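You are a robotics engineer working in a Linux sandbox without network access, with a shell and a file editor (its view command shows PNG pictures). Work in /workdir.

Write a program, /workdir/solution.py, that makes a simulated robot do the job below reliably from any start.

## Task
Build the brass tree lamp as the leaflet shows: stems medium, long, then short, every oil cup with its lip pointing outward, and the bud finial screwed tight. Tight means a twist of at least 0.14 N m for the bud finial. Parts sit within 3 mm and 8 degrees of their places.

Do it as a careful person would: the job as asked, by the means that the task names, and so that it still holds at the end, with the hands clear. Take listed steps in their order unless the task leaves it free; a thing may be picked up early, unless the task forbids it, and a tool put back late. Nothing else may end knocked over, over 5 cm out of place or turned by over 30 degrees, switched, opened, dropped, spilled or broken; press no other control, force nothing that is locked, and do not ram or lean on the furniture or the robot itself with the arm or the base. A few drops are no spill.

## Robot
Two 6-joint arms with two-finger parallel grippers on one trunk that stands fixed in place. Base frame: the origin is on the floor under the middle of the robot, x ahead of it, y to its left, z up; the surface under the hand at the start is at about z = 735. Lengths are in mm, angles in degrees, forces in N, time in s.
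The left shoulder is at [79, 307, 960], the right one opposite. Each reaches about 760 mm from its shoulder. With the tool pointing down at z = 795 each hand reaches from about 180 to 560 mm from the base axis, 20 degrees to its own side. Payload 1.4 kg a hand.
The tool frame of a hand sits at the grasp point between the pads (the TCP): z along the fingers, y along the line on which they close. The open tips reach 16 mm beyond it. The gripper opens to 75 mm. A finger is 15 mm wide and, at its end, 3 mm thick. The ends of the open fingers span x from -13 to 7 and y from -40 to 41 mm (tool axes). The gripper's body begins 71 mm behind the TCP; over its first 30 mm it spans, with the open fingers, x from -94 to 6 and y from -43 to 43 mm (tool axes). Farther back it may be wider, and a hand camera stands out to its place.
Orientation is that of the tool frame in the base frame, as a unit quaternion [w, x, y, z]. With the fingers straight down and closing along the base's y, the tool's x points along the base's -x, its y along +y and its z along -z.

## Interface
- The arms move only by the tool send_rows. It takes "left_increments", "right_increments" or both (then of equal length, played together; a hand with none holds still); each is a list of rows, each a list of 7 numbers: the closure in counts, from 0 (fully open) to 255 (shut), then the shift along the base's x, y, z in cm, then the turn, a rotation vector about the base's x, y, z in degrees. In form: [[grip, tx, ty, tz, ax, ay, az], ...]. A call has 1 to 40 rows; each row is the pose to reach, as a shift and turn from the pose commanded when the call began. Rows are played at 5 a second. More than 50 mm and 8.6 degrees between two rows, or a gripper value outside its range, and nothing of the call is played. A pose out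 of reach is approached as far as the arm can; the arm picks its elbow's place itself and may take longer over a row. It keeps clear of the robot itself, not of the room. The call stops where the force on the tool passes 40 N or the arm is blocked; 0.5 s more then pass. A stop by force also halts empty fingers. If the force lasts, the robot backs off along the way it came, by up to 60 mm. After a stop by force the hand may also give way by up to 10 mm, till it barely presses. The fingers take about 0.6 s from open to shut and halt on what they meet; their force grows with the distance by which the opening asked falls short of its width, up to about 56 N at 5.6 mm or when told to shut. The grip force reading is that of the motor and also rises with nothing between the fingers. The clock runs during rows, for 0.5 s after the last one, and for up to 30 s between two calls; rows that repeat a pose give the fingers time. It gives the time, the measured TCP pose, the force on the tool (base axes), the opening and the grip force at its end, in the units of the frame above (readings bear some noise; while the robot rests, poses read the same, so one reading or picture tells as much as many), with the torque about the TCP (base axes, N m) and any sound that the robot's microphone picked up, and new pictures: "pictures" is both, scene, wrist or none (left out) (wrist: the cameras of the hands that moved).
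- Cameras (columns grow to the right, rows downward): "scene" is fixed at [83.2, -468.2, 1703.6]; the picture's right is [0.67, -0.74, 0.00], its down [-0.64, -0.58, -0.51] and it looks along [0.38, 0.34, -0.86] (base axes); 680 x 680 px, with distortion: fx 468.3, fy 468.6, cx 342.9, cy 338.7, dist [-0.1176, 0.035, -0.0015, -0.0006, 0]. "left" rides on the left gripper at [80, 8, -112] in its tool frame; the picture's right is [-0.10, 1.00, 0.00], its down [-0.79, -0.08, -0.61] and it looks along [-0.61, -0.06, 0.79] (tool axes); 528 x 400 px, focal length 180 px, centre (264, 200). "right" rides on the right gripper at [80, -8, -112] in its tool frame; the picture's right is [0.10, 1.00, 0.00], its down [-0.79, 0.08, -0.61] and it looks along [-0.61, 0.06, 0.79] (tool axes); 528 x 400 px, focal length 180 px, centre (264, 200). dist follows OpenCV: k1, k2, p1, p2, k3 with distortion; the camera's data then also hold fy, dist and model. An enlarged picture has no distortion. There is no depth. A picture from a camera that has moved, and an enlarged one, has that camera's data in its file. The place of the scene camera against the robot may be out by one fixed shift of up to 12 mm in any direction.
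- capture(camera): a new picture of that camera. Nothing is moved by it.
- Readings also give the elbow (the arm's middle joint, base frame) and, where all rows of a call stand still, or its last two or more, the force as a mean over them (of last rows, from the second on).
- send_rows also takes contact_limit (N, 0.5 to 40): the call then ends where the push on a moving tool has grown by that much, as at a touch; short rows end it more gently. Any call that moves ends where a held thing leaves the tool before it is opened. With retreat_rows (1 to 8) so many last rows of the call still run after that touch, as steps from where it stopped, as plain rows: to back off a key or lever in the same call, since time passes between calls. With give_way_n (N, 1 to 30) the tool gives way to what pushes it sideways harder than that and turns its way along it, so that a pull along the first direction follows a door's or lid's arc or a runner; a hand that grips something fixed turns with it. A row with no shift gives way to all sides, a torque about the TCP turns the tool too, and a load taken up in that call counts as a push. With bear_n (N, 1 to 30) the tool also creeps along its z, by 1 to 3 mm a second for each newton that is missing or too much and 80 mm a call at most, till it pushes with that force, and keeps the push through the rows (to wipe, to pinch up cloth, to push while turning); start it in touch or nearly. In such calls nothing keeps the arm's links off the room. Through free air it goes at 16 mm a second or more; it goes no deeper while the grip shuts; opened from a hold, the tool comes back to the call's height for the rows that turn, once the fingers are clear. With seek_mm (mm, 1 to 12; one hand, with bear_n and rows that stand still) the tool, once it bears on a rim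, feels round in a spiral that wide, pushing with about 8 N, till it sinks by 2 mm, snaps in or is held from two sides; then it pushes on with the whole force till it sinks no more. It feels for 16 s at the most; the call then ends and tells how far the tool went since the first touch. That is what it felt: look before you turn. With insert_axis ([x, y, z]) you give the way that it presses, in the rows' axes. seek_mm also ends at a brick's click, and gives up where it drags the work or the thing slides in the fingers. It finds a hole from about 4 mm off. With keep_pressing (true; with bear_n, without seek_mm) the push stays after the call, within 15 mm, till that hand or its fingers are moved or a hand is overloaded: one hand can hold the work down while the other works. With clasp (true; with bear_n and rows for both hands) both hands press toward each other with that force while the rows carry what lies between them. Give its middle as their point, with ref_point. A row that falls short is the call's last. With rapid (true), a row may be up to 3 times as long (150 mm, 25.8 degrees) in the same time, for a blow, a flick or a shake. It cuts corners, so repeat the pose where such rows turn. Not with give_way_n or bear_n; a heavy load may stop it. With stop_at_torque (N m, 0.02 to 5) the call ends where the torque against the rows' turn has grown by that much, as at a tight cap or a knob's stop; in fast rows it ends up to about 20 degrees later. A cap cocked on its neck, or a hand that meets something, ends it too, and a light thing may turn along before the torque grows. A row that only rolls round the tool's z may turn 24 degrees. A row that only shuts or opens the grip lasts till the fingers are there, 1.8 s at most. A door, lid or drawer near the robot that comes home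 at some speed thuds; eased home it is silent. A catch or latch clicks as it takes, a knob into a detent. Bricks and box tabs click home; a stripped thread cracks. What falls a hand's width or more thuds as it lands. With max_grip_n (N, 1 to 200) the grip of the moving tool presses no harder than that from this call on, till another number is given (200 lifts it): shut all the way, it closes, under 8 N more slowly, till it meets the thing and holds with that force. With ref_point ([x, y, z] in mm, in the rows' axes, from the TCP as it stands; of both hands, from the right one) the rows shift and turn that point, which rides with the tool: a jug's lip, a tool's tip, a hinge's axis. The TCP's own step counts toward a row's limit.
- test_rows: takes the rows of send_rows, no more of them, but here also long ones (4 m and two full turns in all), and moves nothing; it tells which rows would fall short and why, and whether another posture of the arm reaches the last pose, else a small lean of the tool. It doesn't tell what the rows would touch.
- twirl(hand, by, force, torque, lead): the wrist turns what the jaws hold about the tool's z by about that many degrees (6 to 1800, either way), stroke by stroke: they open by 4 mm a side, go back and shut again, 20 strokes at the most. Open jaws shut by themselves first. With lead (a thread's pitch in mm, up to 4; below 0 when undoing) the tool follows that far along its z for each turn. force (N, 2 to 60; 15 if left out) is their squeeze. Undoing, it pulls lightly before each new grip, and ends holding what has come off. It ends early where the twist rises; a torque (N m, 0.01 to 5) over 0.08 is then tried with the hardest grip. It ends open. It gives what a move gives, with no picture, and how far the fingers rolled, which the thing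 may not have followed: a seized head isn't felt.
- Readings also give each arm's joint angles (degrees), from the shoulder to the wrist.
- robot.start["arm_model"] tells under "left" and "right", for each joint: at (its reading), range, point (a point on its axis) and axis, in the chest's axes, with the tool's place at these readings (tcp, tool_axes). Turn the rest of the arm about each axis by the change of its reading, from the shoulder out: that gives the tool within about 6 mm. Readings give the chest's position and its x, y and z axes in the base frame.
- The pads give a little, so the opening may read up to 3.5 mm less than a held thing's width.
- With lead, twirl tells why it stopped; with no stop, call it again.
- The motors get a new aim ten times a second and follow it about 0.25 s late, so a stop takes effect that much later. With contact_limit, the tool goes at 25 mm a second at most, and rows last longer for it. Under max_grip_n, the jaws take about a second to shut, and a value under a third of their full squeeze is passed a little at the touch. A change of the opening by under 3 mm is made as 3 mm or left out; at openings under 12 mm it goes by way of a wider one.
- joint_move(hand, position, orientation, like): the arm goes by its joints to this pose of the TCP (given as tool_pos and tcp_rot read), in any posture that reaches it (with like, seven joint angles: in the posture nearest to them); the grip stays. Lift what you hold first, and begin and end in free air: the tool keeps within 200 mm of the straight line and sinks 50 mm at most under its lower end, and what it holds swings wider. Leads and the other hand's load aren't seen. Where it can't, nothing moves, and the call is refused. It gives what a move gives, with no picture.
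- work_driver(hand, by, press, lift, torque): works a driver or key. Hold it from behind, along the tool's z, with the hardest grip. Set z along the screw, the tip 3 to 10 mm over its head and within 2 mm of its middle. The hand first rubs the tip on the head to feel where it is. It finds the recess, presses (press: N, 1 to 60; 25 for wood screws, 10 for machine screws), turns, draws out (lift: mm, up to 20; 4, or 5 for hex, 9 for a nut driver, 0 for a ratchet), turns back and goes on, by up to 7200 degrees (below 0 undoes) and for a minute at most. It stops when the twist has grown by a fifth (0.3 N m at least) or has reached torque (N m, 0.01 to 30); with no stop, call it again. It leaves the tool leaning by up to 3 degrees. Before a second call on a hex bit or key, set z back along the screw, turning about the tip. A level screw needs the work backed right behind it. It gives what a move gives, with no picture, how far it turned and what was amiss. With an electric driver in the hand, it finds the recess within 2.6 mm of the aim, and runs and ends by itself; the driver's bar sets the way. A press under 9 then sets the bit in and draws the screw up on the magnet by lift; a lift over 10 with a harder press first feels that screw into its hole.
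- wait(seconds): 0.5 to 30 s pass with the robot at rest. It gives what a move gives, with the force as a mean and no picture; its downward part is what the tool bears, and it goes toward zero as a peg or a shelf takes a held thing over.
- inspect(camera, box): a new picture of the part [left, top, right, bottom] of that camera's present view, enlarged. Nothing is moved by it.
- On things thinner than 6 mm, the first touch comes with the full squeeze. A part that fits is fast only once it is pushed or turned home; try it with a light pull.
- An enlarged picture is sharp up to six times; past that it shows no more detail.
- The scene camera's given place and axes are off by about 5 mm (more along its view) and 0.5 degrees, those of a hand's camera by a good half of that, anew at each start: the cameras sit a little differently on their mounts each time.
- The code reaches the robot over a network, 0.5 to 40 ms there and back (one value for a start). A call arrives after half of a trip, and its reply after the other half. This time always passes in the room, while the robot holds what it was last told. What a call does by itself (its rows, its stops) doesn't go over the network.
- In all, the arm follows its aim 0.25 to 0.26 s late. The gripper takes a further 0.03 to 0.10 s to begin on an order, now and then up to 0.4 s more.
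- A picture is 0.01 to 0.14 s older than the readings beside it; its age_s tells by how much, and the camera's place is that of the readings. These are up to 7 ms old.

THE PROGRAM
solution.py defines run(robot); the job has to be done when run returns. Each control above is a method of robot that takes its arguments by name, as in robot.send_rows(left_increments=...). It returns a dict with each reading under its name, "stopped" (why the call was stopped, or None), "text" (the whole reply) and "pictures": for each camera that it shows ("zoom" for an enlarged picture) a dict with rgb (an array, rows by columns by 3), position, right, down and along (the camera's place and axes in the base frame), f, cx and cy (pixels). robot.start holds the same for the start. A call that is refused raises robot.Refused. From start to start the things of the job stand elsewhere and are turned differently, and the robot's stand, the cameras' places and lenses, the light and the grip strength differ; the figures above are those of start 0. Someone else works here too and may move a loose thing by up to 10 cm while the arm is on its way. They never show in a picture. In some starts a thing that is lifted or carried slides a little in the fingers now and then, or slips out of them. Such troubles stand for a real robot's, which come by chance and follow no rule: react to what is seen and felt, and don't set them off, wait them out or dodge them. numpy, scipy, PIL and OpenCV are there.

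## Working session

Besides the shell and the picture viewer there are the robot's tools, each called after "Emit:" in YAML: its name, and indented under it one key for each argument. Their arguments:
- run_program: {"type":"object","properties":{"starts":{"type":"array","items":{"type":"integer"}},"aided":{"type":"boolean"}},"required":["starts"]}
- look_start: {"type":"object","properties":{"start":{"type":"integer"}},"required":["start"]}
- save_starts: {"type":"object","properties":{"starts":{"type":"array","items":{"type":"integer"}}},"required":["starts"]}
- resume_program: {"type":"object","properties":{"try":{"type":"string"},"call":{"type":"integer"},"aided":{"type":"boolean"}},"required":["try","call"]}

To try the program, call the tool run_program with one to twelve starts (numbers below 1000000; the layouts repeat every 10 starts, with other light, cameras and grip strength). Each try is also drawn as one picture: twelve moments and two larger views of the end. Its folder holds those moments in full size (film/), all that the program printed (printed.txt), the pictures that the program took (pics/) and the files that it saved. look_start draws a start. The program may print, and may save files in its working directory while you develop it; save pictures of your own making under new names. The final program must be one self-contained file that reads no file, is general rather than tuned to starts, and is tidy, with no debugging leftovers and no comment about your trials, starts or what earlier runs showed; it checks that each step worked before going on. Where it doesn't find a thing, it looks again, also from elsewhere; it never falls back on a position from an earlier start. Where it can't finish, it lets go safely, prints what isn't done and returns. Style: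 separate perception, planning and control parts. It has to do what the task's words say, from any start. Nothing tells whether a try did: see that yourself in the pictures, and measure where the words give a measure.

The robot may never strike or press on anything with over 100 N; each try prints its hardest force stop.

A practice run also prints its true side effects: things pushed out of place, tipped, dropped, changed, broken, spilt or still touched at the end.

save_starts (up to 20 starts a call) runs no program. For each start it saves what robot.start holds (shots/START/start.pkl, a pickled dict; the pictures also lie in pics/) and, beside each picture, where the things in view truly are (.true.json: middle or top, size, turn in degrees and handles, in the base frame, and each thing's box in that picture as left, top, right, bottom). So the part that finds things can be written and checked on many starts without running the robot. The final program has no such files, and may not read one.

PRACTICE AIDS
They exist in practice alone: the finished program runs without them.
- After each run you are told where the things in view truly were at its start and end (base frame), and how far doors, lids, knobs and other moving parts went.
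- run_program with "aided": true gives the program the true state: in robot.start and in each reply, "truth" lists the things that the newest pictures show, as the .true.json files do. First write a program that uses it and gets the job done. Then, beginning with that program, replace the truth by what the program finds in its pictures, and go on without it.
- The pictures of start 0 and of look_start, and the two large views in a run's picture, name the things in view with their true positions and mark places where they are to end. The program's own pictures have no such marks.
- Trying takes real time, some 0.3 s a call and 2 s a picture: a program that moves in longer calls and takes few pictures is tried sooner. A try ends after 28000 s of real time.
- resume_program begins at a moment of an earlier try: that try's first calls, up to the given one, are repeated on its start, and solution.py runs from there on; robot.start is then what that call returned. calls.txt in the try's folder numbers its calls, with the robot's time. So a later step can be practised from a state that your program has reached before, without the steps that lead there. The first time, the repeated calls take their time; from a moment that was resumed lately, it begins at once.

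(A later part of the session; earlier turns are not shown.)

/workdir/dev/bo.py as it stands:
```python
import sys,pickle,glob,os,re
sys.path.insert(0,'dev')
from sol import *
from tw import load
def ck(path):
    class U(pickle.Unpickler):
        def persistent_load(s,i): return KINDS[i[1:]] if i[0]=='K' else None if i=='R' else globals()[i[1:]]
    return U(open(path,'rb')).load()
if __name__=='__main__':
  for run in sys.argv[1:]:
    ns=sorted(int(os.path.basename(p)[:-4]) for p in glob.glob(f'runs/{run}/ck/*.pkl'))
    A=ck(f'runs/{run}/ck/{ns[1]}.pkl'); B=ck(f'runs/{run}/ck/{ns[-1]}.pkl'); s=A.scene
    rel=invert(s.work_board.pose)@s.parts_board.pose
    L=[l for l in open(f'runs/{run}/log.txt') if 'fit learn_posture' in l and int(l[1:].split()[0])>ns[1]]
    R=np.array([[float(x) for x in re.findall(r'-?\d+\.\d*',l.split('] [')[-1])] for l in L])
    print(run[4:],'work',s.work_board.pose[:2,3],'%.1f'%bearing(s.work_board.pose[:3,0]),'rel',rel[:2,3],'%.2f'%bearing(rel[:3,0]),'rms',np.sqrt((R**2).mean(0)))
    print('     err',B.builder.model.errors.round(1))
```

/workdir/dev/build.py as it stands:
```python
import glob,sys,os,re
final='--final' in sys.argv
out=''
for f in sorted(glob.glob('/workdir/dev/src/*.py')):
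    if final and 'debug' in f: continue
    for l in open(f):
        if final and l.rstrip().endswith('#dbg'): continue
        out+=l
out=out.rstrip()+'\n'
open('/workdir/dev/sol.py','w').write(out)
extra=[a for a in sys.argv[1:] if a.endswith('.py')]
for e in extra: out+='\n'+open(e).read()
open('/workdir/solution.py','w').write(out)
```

```bash
cd /workdir && ls dev dev/src && python3 dev/lint.py
```

```text
dev:
__pycache__
all.sh
b1.py
b2.py
bo.py
bo2.py
build.py
c1.pkl
c1.py
c2.py
c3.py
c4.pkl
c4.py
c5.py
c6.py
cups0.pkl
cups4.pkl
cups7.pkl
cy.py
e1.py
e2.py
e3.py
e4.py
e40.py
e41.py
e42.py
e43.py
e44.py
e50.py
e51.py
e52.py
e53.py
e54.py
e55.py
e56.py
e57.py
e58.py
e59.py
e60.py
e61.py
e62.py
e63.py
e64.py
e65.py
e66.py
e67.py
ed.py
ev.py
ev2.py
ev3.py
ev4.py
ev5.py
ev6.py
ev7.py
ev8.py
ev9.py
f1.py
f2.py
fa.py
fd.py
final_v1.py
fs.py
ft.py
gr.py
gr2.py
gr3.py
gr4.py
kin.py
lagq.py
ld.py
lg.sh
lint.py
m.py
mf.py
mm.py
mock.py
p1.py
p2.py
p2.sh
p3.py
p4.py
par.sh
per.py
pf.py
pl54.py
pl97.py
pm.py
pr.py
q1.py
r1.py
r2.py
r3.py
r4.py
r5.py
r6.py
r7.py
rc.py
replay.py
rl.py
rs.py
s1.py
s2.py
sb.py
sl.py
sol.py
src
t1.py
t2.py
t3.py
t4.py
t5.py
t6.py
tip.py
tip2.py
tip3.py
tip4.py
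tip5.py
tip6.py
tip7.py
tip8.py
tw.py
tw2.py
v1.py
v2.py
v3.py
w1.py
w2.py
w3.py
w4.py
when.py
wk.py
wk0.py
wk1.py
wk2.py
wk3.py
wk4.py
wk5.py
wk6.py
x1.py
x2.py
x3.py
x4.py
x7.py
x8.py
x9.py

dev/src:
a_geometry.py
b_models.py
c_vision.py
d_planning.py
e_control.py
f_job.py
g_build.py
y_debug.py
used once: []
2599 lines; 0 over 120
```

```bash
cd /workdir && python3 dev/build.py --final && diff dev/final_v1.py solution.py; wc solution.py; grep -n "open(\|pickle\|truth\|dbg\|import " solution.py
```

```text
1094,1095c1094,1096
<         return min((np.abs(apply(invert(board.pose), point[None])[0]) - board.pieces[0].max(0))[:2].max()
<                    for board in self.boards)
---
>         gaps = np.array([np.abs(apply(invert(board.pose), point[None])[0]) - board.pieces[0].max(0)
>                          for board in self.boards])[:, :2]
>         return (norm(np.maximum(gaps, 0)) + np.minimum(gaps.max(1), 0)).min()
1267c1268,1271
<     """The same for taking a part, with the table of grasps: where it is hard to get at, they may slant a little."""
---
>     """The same for taking a part, with the table of grasps: where it is hard to get at, they may slant a little.
> 
>     A round part that lies where the hand cannot square up to it is taken askew.
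>     """
1269,1270c1273,1281
<     slants, tables = [np.eye(4)], [grasp_costs(model, obstacles, part.kind, part.pose) + grasps.costs]
<     if tables[0].min() > 10 and norm(part.middle - model.shoulder[:3, 3]) < 720:
---
>     tables, holds = [], []
> 
>     def consider(cost, yaw=0.0, slant=np.eye(4)):
>         pose = turn_about(part.middle, yaw) @ part.pose
>         tables.append(grasp_costs(model, obstacles, part.kind, pose, slant=slant) + grasps.costs + cost)
>         holds.append(invert(part.pose) @ pose @ grasps.poses @ slant)
> 
>     consider(0.0)
>     if np.min(tables) > 10 and norm(part.middle - model.shoulder[:3, 3]) < 720:
1272,1275c1283,1288
<             slants.append(nudge(shift(GRIP_POINT), np.r_[twist, 0, 0, 0]) @ shift(-GRIP_POINT))
<             costs = grasp_costs(model, obstacles, part.kind, part.pose, slant=slants[-1])
<             tables.append(costs + grasps.costs + norm(twist) / 3)
<     return np.min(tables, 0), grasps.poses @ np.array(slants)[np.argmin(tables, 0)]
---
>             consider(norm(twist) / 3, slant=nudge(shift(GRIP_POINT), np.r_[twist, 0, 0, 0]) @ shift(-GRIP_POINT))
>         if np.min(tables) > 20 and tilt_of(part.pose) > 30 and not part.kind.folds:
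>             for yaw in (-24, -16, -10, 10, 16, 24):
>                 consider(abs(yaw) / 2, yaw)
>     rows, columns = np.indices(grasps.costs.shape)
>     return np.min(tables, 0), np.array(holds)[np.argmin(tables, 0), rows, columns]
1339,1341c1352,1357
< def plan_tipping(scene, cup, picks, holds):
<     """The cheapest move that lays an upturned cup on its side, from where it falls onto its foot or its flank."""
<     obstacles, moves = scene.obstacles(cup), []
---
> def plan_dropping(scene, part, picks, holds):
>     """The cheapest move that lets a part go just over a free spot, as nearly on its foot or its side as may be.
> 
>     So a cup that is upside down, or a part that leans on something, comes to lie in a way that can be worked with.
>     """
>     kind, obstacles, moves = part.kind, scene.finished().obstacles(part), []
1343c1359
<         spots = list(itertools.islice(free_spots(scene, obstacles, CUP, [arm], 50), 2))
---
>         spots = list(itertools.islice(free_spots(scene, obstacles, kind, [arm], 50), 2))
1346c1362
<             grasp = holds[arm][index]
---
>             grasp, opening = holds[arm][index], grasps_of(kind).openings[index]
1348c1364,1365
<             attitudes = attitudes[(tilt_of(attitudes) < 104) & (attitudes[:, 2, 0] > -0.3)]
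---
>             if kind is CUP:
>                 attitudes = attitudes[(tilt_of(attitudes) < 104) & (attitudes[:, 2, 0] > -0.3)]
1350,1354c1367,1371
<                 poses = resting_at(CUP, attitudes, spot + fall * UP)
<                 openings = np.full(len(poses), CUP.grip_width + 16)
<                 total = tool_costs(arm.model, obstacles, poses @ grasp, openings, [HOVER_Z]) + tilt_of(poses) / 4
<                 total += costs[index] + fall / 2
<                 moves.append(Move(arm, cup, grasp, index, total.min(), poses[np.argmin(total)], falls=True))
---
>                 poses = resting_at(kind, attitudes, spot + fall * UP)
>                 askew = tilt_of(poses) if kind.folds else np.abs(tilt_of(poses) - 90)
>                 total = tool_costs(arm.model, obstacles, poses @ grasp, np.full(len(poses), opening), [HOVER_Z])
>                 total += askew / 4 + costs[index] + fall / 2
>                 moves.append(Move(arm, part, grasp, index, total.min(), poses[np.argmin(total)], falls=True))
1375c1392
<         return plan_tipping(scene, part, picks, holds)
---
>         return plan_dropping(scene, part, picks, holds)
1404c1421,1429
<     return cheapest()
---
>     return cheapest() or (plan_dropping(scene, part, picks, holds) if tilt_of(part.pose) > 5 else None)
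> 
> 
> def plan_clearing(scene, part, builder, helper):
>     """A move that takes away the nearest neighbour of a part which the hands cannot get at."""
>     near = [other for other in scene.loose if 0 < norm(other.middle - part.middle) < other.kind.radius + 130]
>     moves = (plan_move(scene, other, np.zeros(grasps_of(other.kind).costs.shape), builder, helper, early=True)
>              for other in sorted(near, key=lambda other: norm(other.middle - part.middle)))
>     return next(filter(None, moves), None)
2104c2129
<         for _ in range(4):
---
>         for _ in range(6):
2106a2132
>             move = move or plan_clearing(self.scene, parts[0], shop.builder, shop.helper)
2116,2117c2142,2143
<             parts = [self.set_down(move.arm, move.part.kind.equals(move.stop), move.falls)]
<             if early or parts == [None]:
---
>             moved = self.set_down(move.arm, move.part.kind.equals(move.stop), move.falls)
>             if moved is None or (early and move.part in parts):
2118a2145
>             parts = [moved] if move.part in parts else parts
2254c2281
<         back = np.clip(back, -20, 20) if abs(back) > 3 else 0.0
---
>         back = np.clip(back, -20, 20) if abs(back) > 2.2 else 0.0
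2443a2471
>         self.tries = 0
2473c2501
<         if kind is LOWER_CROWN:
---
>         if kind is LOWER_CROWN and self.tries < MOST_TRIES / 2:
2523c2551
<     def take_step(self, action, tries):
---
>     def take_step(self, action):
2528c2556
<             if tries and tries % 4 == 0 and self.scene.on_rod(FINIAL) is None:
---
>             if self.tries and self.tries % 4 == 0 and self.scene.on_rod(FINIAL) is None:
2539c2567
<         fewest, tries = np.inf, 0
---
>         fewest = np.inf
2541,2542c2569,2570
<             fewest, tries = min(fewest, len(steps)), 0 if len(steps) < fewest else tries + 1
<             if tries > MOST_TRIES:
---
>             fewest, self.tries = min(fewest, len(steps)), 0 if len(steps) < fewest else self.tries + 1
>             if self.tries > MOST_TRIES:
2545c2573
<             attempt(description, self.take_step, action, tries)
---
>             attempt(description, self.take_step, action)
  2598  15336 130953 solution.py
7:import copy
8:import functools
9:import heapq
10:import itertools
12:import cv2
13:import numpy as np
14:from scipy.optimize import least_squares, linear_sum_assignment
15:from scipy.spatial import ConvexHull
16:from scipy.spatial.distance import cdist
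17:from scipy.spatial.transform import Rotation
348:    """Kinematics of one arm, with the errors that lie between its readings and the truth."""
1688:    def open(self, opening):
2071:            arm.open(move.opening)
2100:        arm.open(opening)
2256:        self.builder.open(self.builder.opening + 16)
2380:        builder.open(SCREW_OPENING)
2543:                arm.open(arm.opening + 16)
```

```bash
cd /workdir && cat dev/pr.py | head -80
```

```text
import sys,glob,os,time,pickle
sys.path.insert(0,'/workdir/dev')
import sol
from rl import *
from bo import ck
RUNS=sorted(glob.glob('/workdir/runs/02[234]_start*'))
def setup(seed):
    rng=np.random.default_rng(seed); run=RUNS[seed%len(RUNS)]
    ns=sorted(int(os.path.basename(p)[:-4]) for p in glob.glob(f'{run}/ck/*.pkl'))
    A=next(A for A in (ck(f'{run}/ck/{n}.pkl') for n in ns) if A.surveyed); sc=A.scene; sc.failed_grasps=[]; sc.strays=[]
    scatter(sc,rng); return A,sc,rng
def where(sc,p): return '%s(%.0f,%.0f t%.0f az%.0f)'%(p.kind.name[:10],*(apply(invert(sc.work_board.pose),p.middle[None])[0,:2]+[488,-70]),tilt_of(p.pose),bearing(p.pose[:3,2]))
def trial(seed,verbose=False):
    A,sc,rng=setup(seed); shop=A.shop; fails=[]; nm=[0]; worst=[0]
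    def fetch(parts,goal,early=False):
        for n in range(10):
            moves=[plan_move(sc,p,goal,shop.builder,shop.helper,early) for p in parts]
            m=min(filter(None,moves),key=lambda m:m.cost,default=None)
            if m is None:
                m=plan_clearing(sc,parts[0],*shop.arms)
                if m: fails.append('(cleared %s for %s)'%(where(sc,m.part),where(sc,parts[0])))
            if m is None:
                p=parts[0]; pk=min(picking_costs(a.model,sc,p)[0].min() for a in shop.arms)
                fails.append('%s n%d %s pick %.0f goal %.0f'%('early' if early else '',n,where(sc,p),pk,goal.min()))
                pickle.dump((seed,[(b.kind.name,b.pose) for b in sc.loose],[(b.kind.name,b.pose) for b in sc.fitted],sc.loose.index(p),goal,early),open(f'/tmp/fail_{seed}_{len(fails)}.pkl','wb'))
                return p
            nm[0]+=1; p=m.part; own=p in parts; parts=[p] if own else parts
            if verbose: print('  ',describe(m,p),'FALLS' if m.falls else '')
            if m.stop is None: return p
            p.pose=m.stop
            if m.falls or (not p.kind.folds and 3<abs(tilt_of(p.pose)-90)<80):
                xy=p.middle[:2]+rng.normal(size=2)*8
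                p.pose=rest(sc,CUP,xy,rng,rng.random()<.5) if p.kind is CUP else lying(sc,p.kind,bearing(p.pose[:3,2])+rng.normal()*15,xy)
            if early and own: return p
        fails.append('LOOP '+where(sc,p)); return parts[0]
    A.handling.fetch=fetch; A.loose=lambda k:[p for p in sc.loose if p.kind is k]
    for kind in STACK:
        if kind is LOWER_CROWN: A.clear_behind()
        p=fetch(A.loose(kind),A.rod_costs(kind)); sc.loose.remove(p); p.pose=sc.seat(kind); sc.fitted.append(p)
        for s in sorted(sockets_of(p),key=lambda s:-norm(s[:3,3]-shop.builder.model.shoulder[:3,3])):
            cups=A.loose(CUP); c=fetch(cups,fitting_costs(shop.builder.model,sc.obstacles(cups[0]),CUP,s,[hover_height(s)]))
            sc.loose.remove(c); c.pose=s; sc.fitted.append(c)
    return fails,nm[0],sc
if __name__=='__main__':
    for seed in range(int(sys.argv[1]),int(sys.argv[2])):
        t=time.time(); f,n,sc=trial(seed,len(sys.argv)>3); print(seed,'fy %.0f'%sc.foot.pose[1,3],n,'moves %.0fs'%(time.time()-t),f or '',flush=True)
```

```bash
cd /workdir && cp solution.py dev/final_v2.py
```

```text
(no output)
```

Emit:
run_program:
  starts: [130,131,132,133,134,137]
  aided: false

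```text
start 130: the program ran to its end; ended at 1169 s after 773 calls; force stops 0; side effects: none; picture: runs/028_start130/film.png
truly, at the start (base frame, mm): medium lamp stem middle [669.0, -376.0, 757.0], turned -153.0 degrees; four-armed crown middle [520.0, 140.0, 759.0], turned -90.0 degrees; brass oil cup middle [391.0, 344.0, 760.0], turned 2.0 degrees; brass oil cup middle [487.0, 366.0, 760.0], turned 100.0 degrees; brass oil cup middle [561.0, 360.0, 760.0], turned 110.0 degrees; brass oil cup middle [390.0, 212.0, 760.0], turned 175.0 degrees; long lamp stem middle [637.0, -515.0, 750.0], turned 88.0 degrees; three-armed crown middle [428.0, -476.0, 759.0], turned -12.0 degrees; brass oil cup middle [360.0, 303.0, 751.0], turned 46.0 degrees; brass oil cup middle [486.0, 275.0, 760.0], turned -110.0 degrees; brass oil cup middle [563.0, 272.0, 760.0], turned -30.0 degrees; short lamp stem middle [551.0, -473.0, 761.0], turned -163.0 degrees; bud finial middle [672.0, -294.0, 748.0], turned -57.0 degrees; lamp foot middle [478.0, -260.0, 863.0], turned -90.0 degrees; green school t-shirt middle [423.0, 561.0, 769.0], its own corners (two of the hem, then the upper outer ends) [[436.0, 528.0, 745.0], [440.0, 554.0, 740.0], [508.0, 619.0, 740.0], [321.0, 534.0, 740.0]], the middle of its top edge [405.0, 605.0, 741.0], 22% lying open; washing basket middle [420.0, 555.0, 780.0], turned 0.0 degrees
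truly, at the end (base frame, mm): medium lamp stem middle [477.0, -261.0, 809.0], turned -160.0 degrees; four-armed crown middle [477.0, -261.0, 843.0], turned -179.0 degrees; brass oil cup middle [538.0, -261.0, 932.0], turned 0.0 degrees; brass oil cup middle [416.0, -323.0, 848.0], turned -134.0 degrees; brass oil cup middle [447.0, -206.0, 932.0], turned 119.0 degrees; brass oil cup middle [536.0, -200.0, 848.0], turned 46.0 degrees; long lamp stem middle [477.0, -261.0, 885.0], turned -95.0 degrees; three-armed crown middle [470.0, -249.0, 927.0], turned 29.0 degrees; brass oil cup middle [445.0, -314.0, 932.0], turned -120.0 degrees; brass oil cup middle [415.0, -201.0, 848.0], turned 136.0 degrees; brass oil cup middle [538.0, -320.0, 848.0], turned -46.0 degrees; short lamp stem middle [477.0, -261.0, 953.0], turned -141.0 degrees; bud finial middle [477.0, -261.0, 993.0], turned -23.0 degrees; green school t-shirt middle [423.0, 561.0, 769.0], its own corners (two of the hem, then the upper outer ends) [[436.0, 528.0, 745.0], [440.0, 554.0, 740.0], [508.0, 619.0, 740.0], [321.0, 534.0, 740.0]], the middle of its top edge [405.0, 605.0, 741.0], 22% lying open; washing basket middle [420.0, 555.0, 780.0], turned 0.0 degrees; lamp parts board middle [488.0, 230.0, 741.0], turned -90.0 degrees
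Setback in fitting the four-armed crown: the bud finial is not under the hand
The lamp is built and the finial is tight.

start 131: the program ran to its end; ended at 1290 s after 910 calls; force stops 0; side effects: none; picture: runs/028_start131/film.png
truly, at the start (base frame, mm): medium lamp stem middle [626.0, -260.0, 757.0], turned 176.0 degrees; four-armed crown middle [499.0, 242.0, 759.0], turned -90.0 degrees; brass oil cup middle [396.0, 462.0, 760.0], turned 60.0 degrees; brass oil cup middle [467.0, 468.0, 760.0], turned 100.0 degrees; brass oil cup middle [541.0, 463.0, 760.0], turned 110.0 degrees; brass oil cup middle [378.0, 207.0, 760.0], turned 30.0 degrees; long lamp stem middle [516.0, -315.0, 777.0], turned 2.0 degrees; three-armed crown middle [405.0, -378.0, 759.0], turned -77.0 degrees; brass oil cup middle [381.0, 315.0, 760.0], turned 158.0 degrees; brass oil cup middle [378.0, 381.0, 760.0], turned 0.0 degrees; brass oil cup middle [542.0, 374.0, 760.0], turned -30.0 degrees; short lamp stem middle [558.0, -461.0, 751.0], turned -176.0 degrees; bud finial middle [588.0, -143.0, 760.0], turned -126.0 degrees; lamp foot middle [478.0, -160.0, 863.0], turned -90.0 degrees; lamp work board middle [488.0, -230.0, 747.0], turned -90.0 degrees; green school t-shirt middle [423.0, 661.0, 769.0], its own corners (two of the hem, then the upper outer ends) [[436.0, 628.0, 745.0], [440.0, 654.0, 740.0], [508.0, 719.0, 740.0], [321.0, 634.0, 740.0]], the middle of its top edge [405.0, 705.0, 741.0], 22% lying open
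truly, at the end (base frame, mm): medium lamp stem middle [477.0, -161.0, 809.0], turned 173.0 degrees; four-armed crown middle [478.0, -160.0, 843.0], turned -90.0 degrees; brass oil cup middle [538.0, -162.0, 932.0], turned -2.0 degrees; brass oil cup middle [448.0, -105.0, 932.0], turned 118.0 degrees; brass oil cup middle [445.0, -213.0, 932.0], turned -122.0 degrees; brass oil cup middle [540.0, -99.0, 848.0], turned 45.0 degrees; long lamp stem middle [477.0, -161.0, 885.0], turned -49.0 degrees; three-armed crown middle [491.0, -161.0, 927.0], turned -92.0 degrees; brass oil cup middle [418.0, -99.0, 848.0], turned 134.0 degrees; brass oil cup middle [538.0, -220.0, 848.0], turned -48.0 degrees; brass oil cup middle [418.0, -221.0, 848.0], turned -135.0 degrees; short lamp stem middle [477.0, -161.0, 953.0], turned 88.0 degrees; bud finial middle [478.0, -161.0, 993.0], turned 106.0 degrees; lamp parts board middle [467.0, 332.0, 741.0], turned -90.0 degrees; leaflet middle [662.0, 307.0, 882.0], turned -90.0 degrees; lamp work board middle [488.0, -230.0, 747.0], turned -90.0 degrees
Setback in fitting the four-armed crown: the four-armed crown needs another grasp
Setback in setting a cup on the four-armed crown: the oil cup does not line up
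Setback in setting a cup on the four-armed crown: the oil cup does not line up
The lamp is built and the finial is tight.

start 132: the program ran to its end; ended at 1229 s after 836 calls; force stops 0; side effects: none; picture: runs/028_start132/film.png
truly, at the start (base frame, mm): medium lamp stem middle [627.0, -308.0, 757.0], turned -52.0 degrees; four-armed crown middle [520.0, 90.0, 759.0], turned -90.0 degrees; brass oil cup middle [356.0, 339.0, 747.0], turned 55.0 degrees; brass oil cup middle [445.0, 304.0, 760.0], turned 176.0 degrees; brass oil cup middle [561.0, 310.0, 760.0], turned 110.0 degrees; brass oil cup middle [390.0, 46.0, 760.0], turned -81.0 degrees; long lamp stem middle [493.0, -492.0, 777.0], turned -43.0 degrees; three-armed crown middle [369.0, -536.0, 759.0], turned 159.0 degrees; brass oil cup middle [414.0, 219.0, 760.0], turned -80.0 degrees; brass oil cup middle [486.0, 225.0, 760.0], turned -110.0 degrees; brass oil cup middle [563.0, 222.0, 760.0], turned -30.0 degrees; short lamp stem middle [641.0, -552.0, 751.0], turned -99.0 degrees; bud finial middle [668.0, -220.0, 748.0], turned -67.0 degrees; green school t-shirt middle [423.0, 511.0, 769.0], its own corners (two of the hem, then the upper outer ends) [[436.0, 478.0, 745.0], [440.0, 504.0, 740.0], [508.0, 569.0, 740.0], [321.0, 484.0, 740.0]], the middle of its top edge [405.0, 555.0, 741.0], 22% lying open; washing basket middle [420.0, 505.0, 780.0], turned 0.0 degrees; lamp foot middle [478.0, -310.0, 863.0], turned -90.0 degrees
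truly, at the end (base frame, mm): medium lamp stem middle [477.0, -310.0, 809.0], turned -6.0 degrees; four-armed crown middle [477.0, -310.0, 843.0], turned -180.0 degrees; brass oil cup middle [446.0, -363.0, 932.0], turned -120.0 degrees; brass oil cup middle [536.0, -249.0, 848.0], turned 45.0 degrees; brass oil cup middle [539.0, -310.0, 932.0], turned -1.0 degrees; brass oil cup middle [537.0, -371.0, 848.0], turned -47.0 degrees; long lamp stem middle [477.0, -310.0, 885.0], turned -15.0 degrees; three-armed crown middle [469.0, -322.0, 927.0], turned 149.0 degrees; brass oil cup middle [448.0, -255.0, 932.0], turned 118.0 degrees; brass oil cup middle [416.0, -250.0, 848.0], turned 135.0 degrees; brass oil cup middle [416.0, -371.0, 848.0], turned -135.0 degrees; short lamp stem middle [477.0, -310.0, 953.0], turned -143.0 degrees; bud finial middle [477.0, -310.0, 993.0], turned -43.0 degrees; green school t-shirt middle [423.0, 511.0, 769.0], its own corners (two of the hem, then the upper outer ends) [[436.0, 478.0, 745.0], [440.0, 504.0, 740.0], [508.0, 569.0, 740.0], [321.0, 484.0, 740.0]], the middle of its top edge [405.0, 555.0, 741.0], 22% lying open; washing basket middle [420.0, 505.0, 780.0], turned 0.0 degrees; lamp foot middle [477.0, -310.0, 863.0], turned -90.0 degrees
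Setback in setting a cup on the four-armed crown: the oil cup needs another grasp
Setback in setting a cup on the four-armed crown: the oil cup is not under the hand
Setback in setting a cup on the three-armed crown: the oil cup needs another grasp
Setback in setting a cup on the three-armed crown: the oil cup is not under the hand
Setback in setting a cup on the three-armed crown: no way to set the oil cup down
The lamp is built and the finial is tight.

start 133: the program ran to its end; ended at 1061 s after 695 calls; force stops 0; side effects: none; picture: runs/028_start133/film.png
truly, at the start (base frame, mm): medium lamp stem middle [622.0, -316.0, 757.0], turned 39.0 degrees; four-armed crown middle [520.0, 90.0, 759.0], turned -90.0 degrees; brass oil cup middle [370.0, 315.0, 760.0], turned -172.0 degrees; brass oil cup middle [455.0, 308.0, 760.0], turned 136.0 degrees; brass oil cup middle [561.0, 310.0, 760.0], turned 110.0 degrees; brass oil cup middle [389.0, 61.0, 760.0], turned 163.0 degrees; long lamp stem middle [592.0, -483.0, 777.0], turned 171.0 degrees; three-armed crown middle [461.0, -531.0, 759.0], turned -69.0 degrees; brass oil cup middle [349.0, 203.0, 747.0], turned -76.0 degrees; brass oil cup middle [469.0, 209.0, 760.0], turned 148.0 degrees; brass oil cup middle [563.0, 222.0, 760.0], turned -30.0 degrees; short lamp stem middle [573.0, -540.0, 761.0], turned -90.0 degrees; bud finial middle [573.0, -220.0, 773.0], turned -90.0 degrees; green school t-shirt middle [423.0, 511.0, 769.0], its own corners (two of the hem, then the upper outer ends) [[436.0, 478.0, 745.0], [440.0, 504.0, 740.0], [508.0, 569.0, 740.0], [321.0, 484.0, 740.0]], the middle of its top edge [405.0, 555.0, 741.0], 22% lying open; washing basket middle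 [420.0, 505.0, 780.0], turned 0.0 degrees; lamp foot middle [478.0, -310.0, 863.0], turned -90.0 degrees
truly, at the end (base frame, mm): medium lamp stem middle [480.0, -310.0, 809.0], turned 103.0 degrees; four-armed crown middle [480.0, -310.0, 843.0], turned -180.0 degrees; brass oil cup middle [540.0, -309.0, 932.0], turned 0.0 degrees; brass oil cup middle [541.0, -249.0, 848.0], turned 45.0 degrees; brass oil cup middle [450.0, -256.0, 932.0], turned 121.0 degrees; brass oil cup middle [540.0, -370.0, 848.0], turned -46.0 degrees; long lamp stem middle [480.0, -309.0, 885.0], turned -171.0 degrees; three-armed crown middle [494.0, -309.0, 927.0], turned -90.0 degrees; brass oil cup middle [450.0, -363.0, 932.0], turned -120.0 degrees; brass oil cup middle [420.0, -371.0, 848.0], turned -135.0 degrees; brass oil cup middle [420.0, -250.0, 848.0], turned 136.0 degrees; short lamp stem middle [480.0, -309.0, 953.0], turned -51.0 degrees; bud finial middle [480.0, -310.0, 993.0], turned 50.0 degrees; green school t-shirt middle [423.0, 511.0, 769.0], its own corners (two of the hem, then the upper outer ends) [[436.0, 478.0, 745.0], [440.0, 504.0, 740.0], [508.0, 569.0, 740.0], [321.0, 484.0, 740.0]], the middle of its top edge [405.0, 555.0, 741.0], 22% lying open; washing basket middle [420.0, 505.0, 780.0], turned 0.0 degrees; lamp foot middle [480.0, -310.0, 863.0], turned -91.0 degrees
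The lamp is built and the finial is tight.

start 134: the program ran to its end; ended at 1115 s after 752 calls; force stops 0; side effects: none; picture: runs/028_start134/film.png
truly, at the start (base frame, mm): medium lamp stem middle [637.0, -380.0, 757.0], turned -36.0 degrees; four-armed crown middle [452.0, 62.0, 759.0], turned 97.0 degrees; brass oil cup middle [352.0, 372.0, 747.0], turned -95.0 degrees; brass oil cup middle [487.0, 366.0, 760.0], turned 100.0 degrees; brass oil cup middle [561.0, 360.0, 760.0], turned 110.0 degrees; brass oil cup middle [380.0, 196.0, 760.0], turned 120.0 degrees; long lamp stem middle [560.0, -467.0, 777.0], turned 139.0 degrees; three-armed crown middle [407.0, -448.0, 759.0], turned -179.0 degrees; brass oil cup middle [343.0, 275.0, 747.0], turned 168.0 degrees; brass oil cup middle [486.0, 275.0, 760.0], turned -110.0 degrees; brass oil cup middle [563.0, 272.0, 760.0], turned -30.0 degrees; short lamp stem middle [547.0, -548.0, 751.0], turned 167.0 degrees; bud finial middle [625.0, -298.0, 748.0], turned 122.0 degrees; lamp foot middle [478.0, -260.0, 863.0], turned -90.0 degrees; green school t-shirt middle [423.0, 561.0, 769.0], its own corners (two of the hem, then the upper outer ends) [[436.0, 528.0, 745.0], [440.0, 554.0, 740.0], [508.0, 619.0, 740.0], [321.0, 534.0, 740.0]], the middle of its top edge [405.0, 605.0, 741.0], 22% lying open; washing basket middle [420.0, 555.0, 780.0], turned 0.0 degrees
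truly, at the end (base frame, mm): medium lamp stem middle [478.0, -261.0, 809.0], turned -41.0 degrees; four-armed crown middle [478.0, -261.0, 843.0], turned 91.0 degrees; brass oil cup middle [448.0, -314.0, 932.0], turned -120.0 degrees; brass oil cup middle [420.0, -324.0, 848.0], turned -134.0 degrees; brass oil cup middle [447.0, -208.0, 932.0], turned 120.0 degrees; brass oil cup middle [537.0, -199.0, 848.0], turned 46.0 degrees; long lamp stem middle [478.0, -261.0, 885.0], turned 96.0 degrees; three-armed crown middle [492.0, -261.0, 927.0], turned -90.0 degrees; brass oil cup middle [540.0, -261.0, 932.0], turned 0.0 degrees; brass oil cup middle [416.0, -202.0, 848.0], turned 137.0 degrees; brass oil cup middle [540.0, -319.0, 848.0], turned -46.0 degrees; short lamp stem middle [478.0, -261.0, 953.0], turned 160.0 degrees; bud finial middle [479.0, -261.0, 993.0], turned -41.0 degrees; green school t-shirt middle [423.0, 561.0, 769.0], its own corners (two of the hem, then the upper outer ends) [[436.0, 528.0, 745.0], [440.0, 554.0, 740.0], [508.0, 619.0, 740.0], [321.0, 534.0, 740.0]], the middle of its top edge [405.0, 605.0, 741.0], 22% lying open; washing basket middle [420.0, 555.0, 780.0], turned 0.0 degrees; lamp foot middle [479.0, -261.0, 863.0], turned -90.0 degrees
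Setback in setting a cup on the three-armed crown: the oil cup needs another grasp
The lamp is built and the finial is tight.

start 137: the program ran to its end; ended at 1249 s after 861 calls; force stops 0; side effects: none; picture: runs/028_start137/film.png
truly, at the start (base frame, mm): medium lamp stem middle [642.0, -250.0, 753.0], turned -125.0 degrees; four-armed crown middle [520.0, 140.0, 759.0], turned -90.0 degrees; brass oil cup middle [416.0, 360.0, 760.0], turned 60.0 degrees; brass oil cup middle [487.0, 366.0, 760.0], turned 100.0 degrees; brass oil cup middle [561.0, 360.0, 760.0], turned 110.0 degrees; brass oil cup middle [398.0, 84.0, 760.0], turned -155.0 degrees; long lamp stem middle [573.0, -425.0, 777.0], turned -90.0 degrees; three-armed crown middle [442.0, -451.0, 759.0], turned -23.0 degrees; brass oil cup middle [349.0, 273.0, 747.0], turned -128.0 degrees; brass oil cup middle [486.0, 275.0, 760.0], turned -110.0 degrees; brass oil cup middle [563.0, 259.0, 760.0], turned -180.0 degrees; short lamp stem middle [342.0, -344.0, 751.0], turned 97.0 degrees; bud finial middle [616.0, -358.0, 752.0], turned 2.0 degrees; lamp foot middle [478.0, -260.0, 863.0], turned -90.0 degrees; green school t-shirt middle [423.0, 561.0, 769.0], its own corners (two of the hem, then the upper outer ends) [[436.0, 528.0, 745.0], [440.0, 554.0, 740.0], [508.0, 619.0, 740.0], [321.0, 534.0, 740.0]], the middle of its top edge [405.0, 605.0, 741.0], 22% lying open; washing basket middle [420.0, 555.0, 780.0], turned 0.0 degrees
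truly, at the end (base frame, mm): medium lamp stem middle [477.0, -260.0, 809.0], turned -162.0 degrees; four-armed crown middle [477.0, -260.0, 843.0], turned -179.0 degrees; brass oil cup middle [414.0, -201.0, 848.0], turned 136.0 degrees; brass oil cup middle [416.0, -323.0, 848.0], turned -134.0 degrees; brass oil cup middle [445.0, -314.0, 932.0], turned -119.0 degrees; brass oil cup middle [538.0, -320.0, 848.0], turned -46.0 degrees; long lamp stem middle [477.0, -260.0, 885.0], turned -63.0 degrees; three-armed crown middle [470.0, -248.0, 927.0], turned 30.0 degrees; brass oil cup middle [539.0, -260.0, 932.0], turned 0.0 degrees; brass oil cup middle [447.0, -206.0, 932.0], turned 119.0 degrees; brass oil cup middle [536.0, -198.0, 848.0], turned 46.0 degrees; short lamp stem middle [477.0, -261.0, 953.0], turned 32.0 degrees; bud finial middle [477.0, -260.0, 993.0], turned -127.0 degrees; green school t-shirt middle [423.0, 561.0, 769.0], its own corners (two of the hem, then the upper outer ends) [[436.0, 528.0, 745.0], [440.0, 554.0, 740.0], [508.0, 619.0, 740.0], [321.0, 534.0, 740.0]], the middle of its top edge [405.0, 605.0, 741.0], 22% lying open; washing basket middle [420.0, 555.0, 780.0], turned 0.0 degrees; lamp foot middle [477.0, -260.0, 863.0], turned -90.0 degrees
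Setback in fitting the four-armed crown: the bud finial needs another grasp
Setback in fitting the bud finial: the bud finial is not under the hand
The lamp is built and the finial is tight.
```

View /workdir/runs/028_start132/film.png

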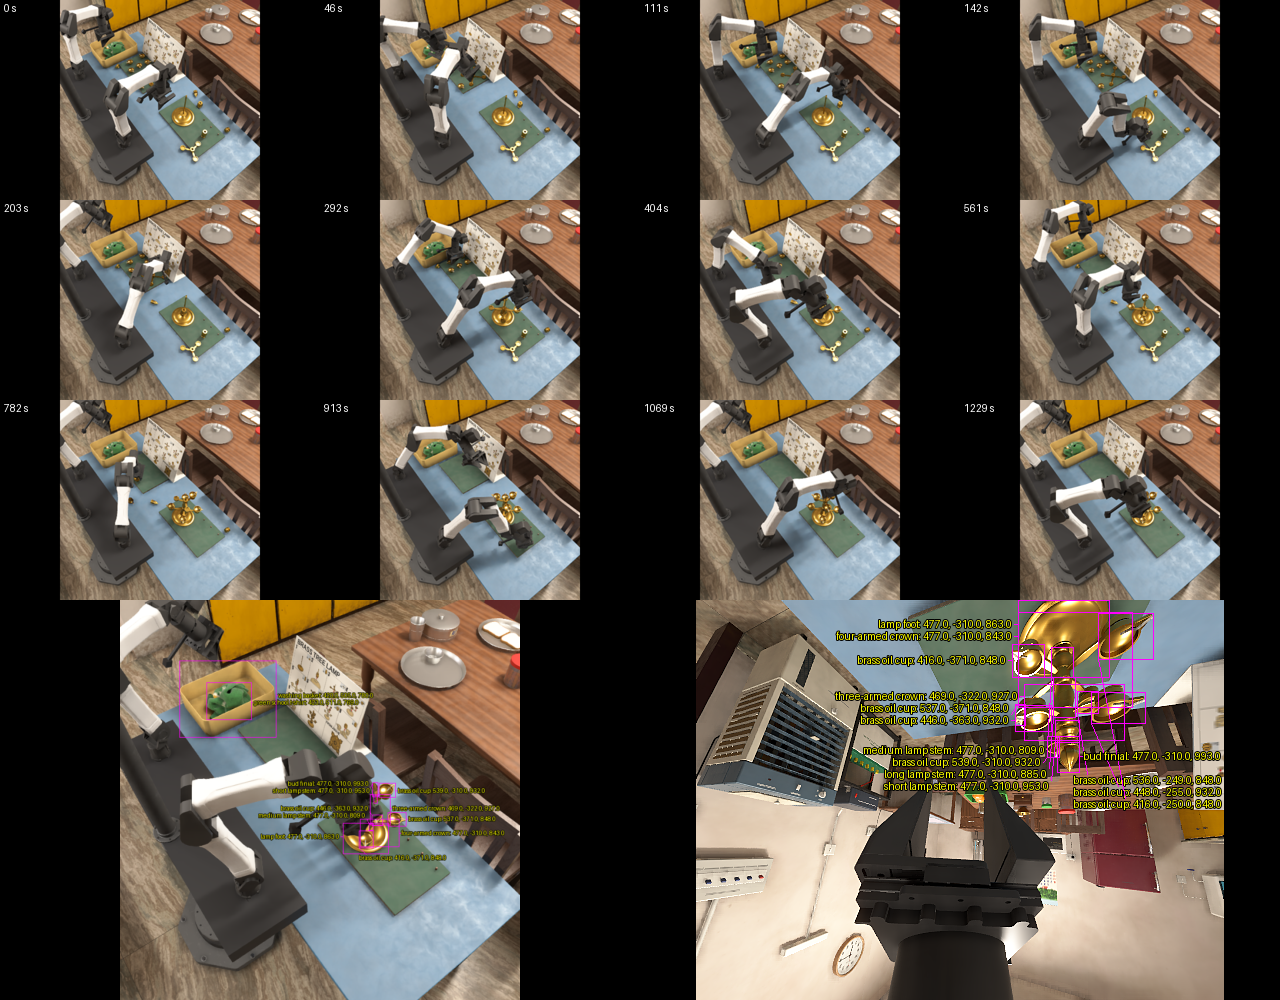

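```bash
cd /workdir; for s in 130 131 132 133 134 137; do echo "== $s"; grep -c "" runs/028_start$s/calls.txt; grep -i "left the tool\|thud\|crack\|blocked" runs/028_start$s/calls.txt | cut -c1-220 | head; done; tail -5 runs/028_start132/calls.txt | cut -c1-250
```

```text
== 130
773
== 131
910
== 132
836
== 133
695
== 134
752
== 137
861
832 1223.2 s send_rows
833 1224.8 s send_rows
834 1225.7 s send_rows
835 1227.2 s send_rows
836 1229.1 s send_rows
```

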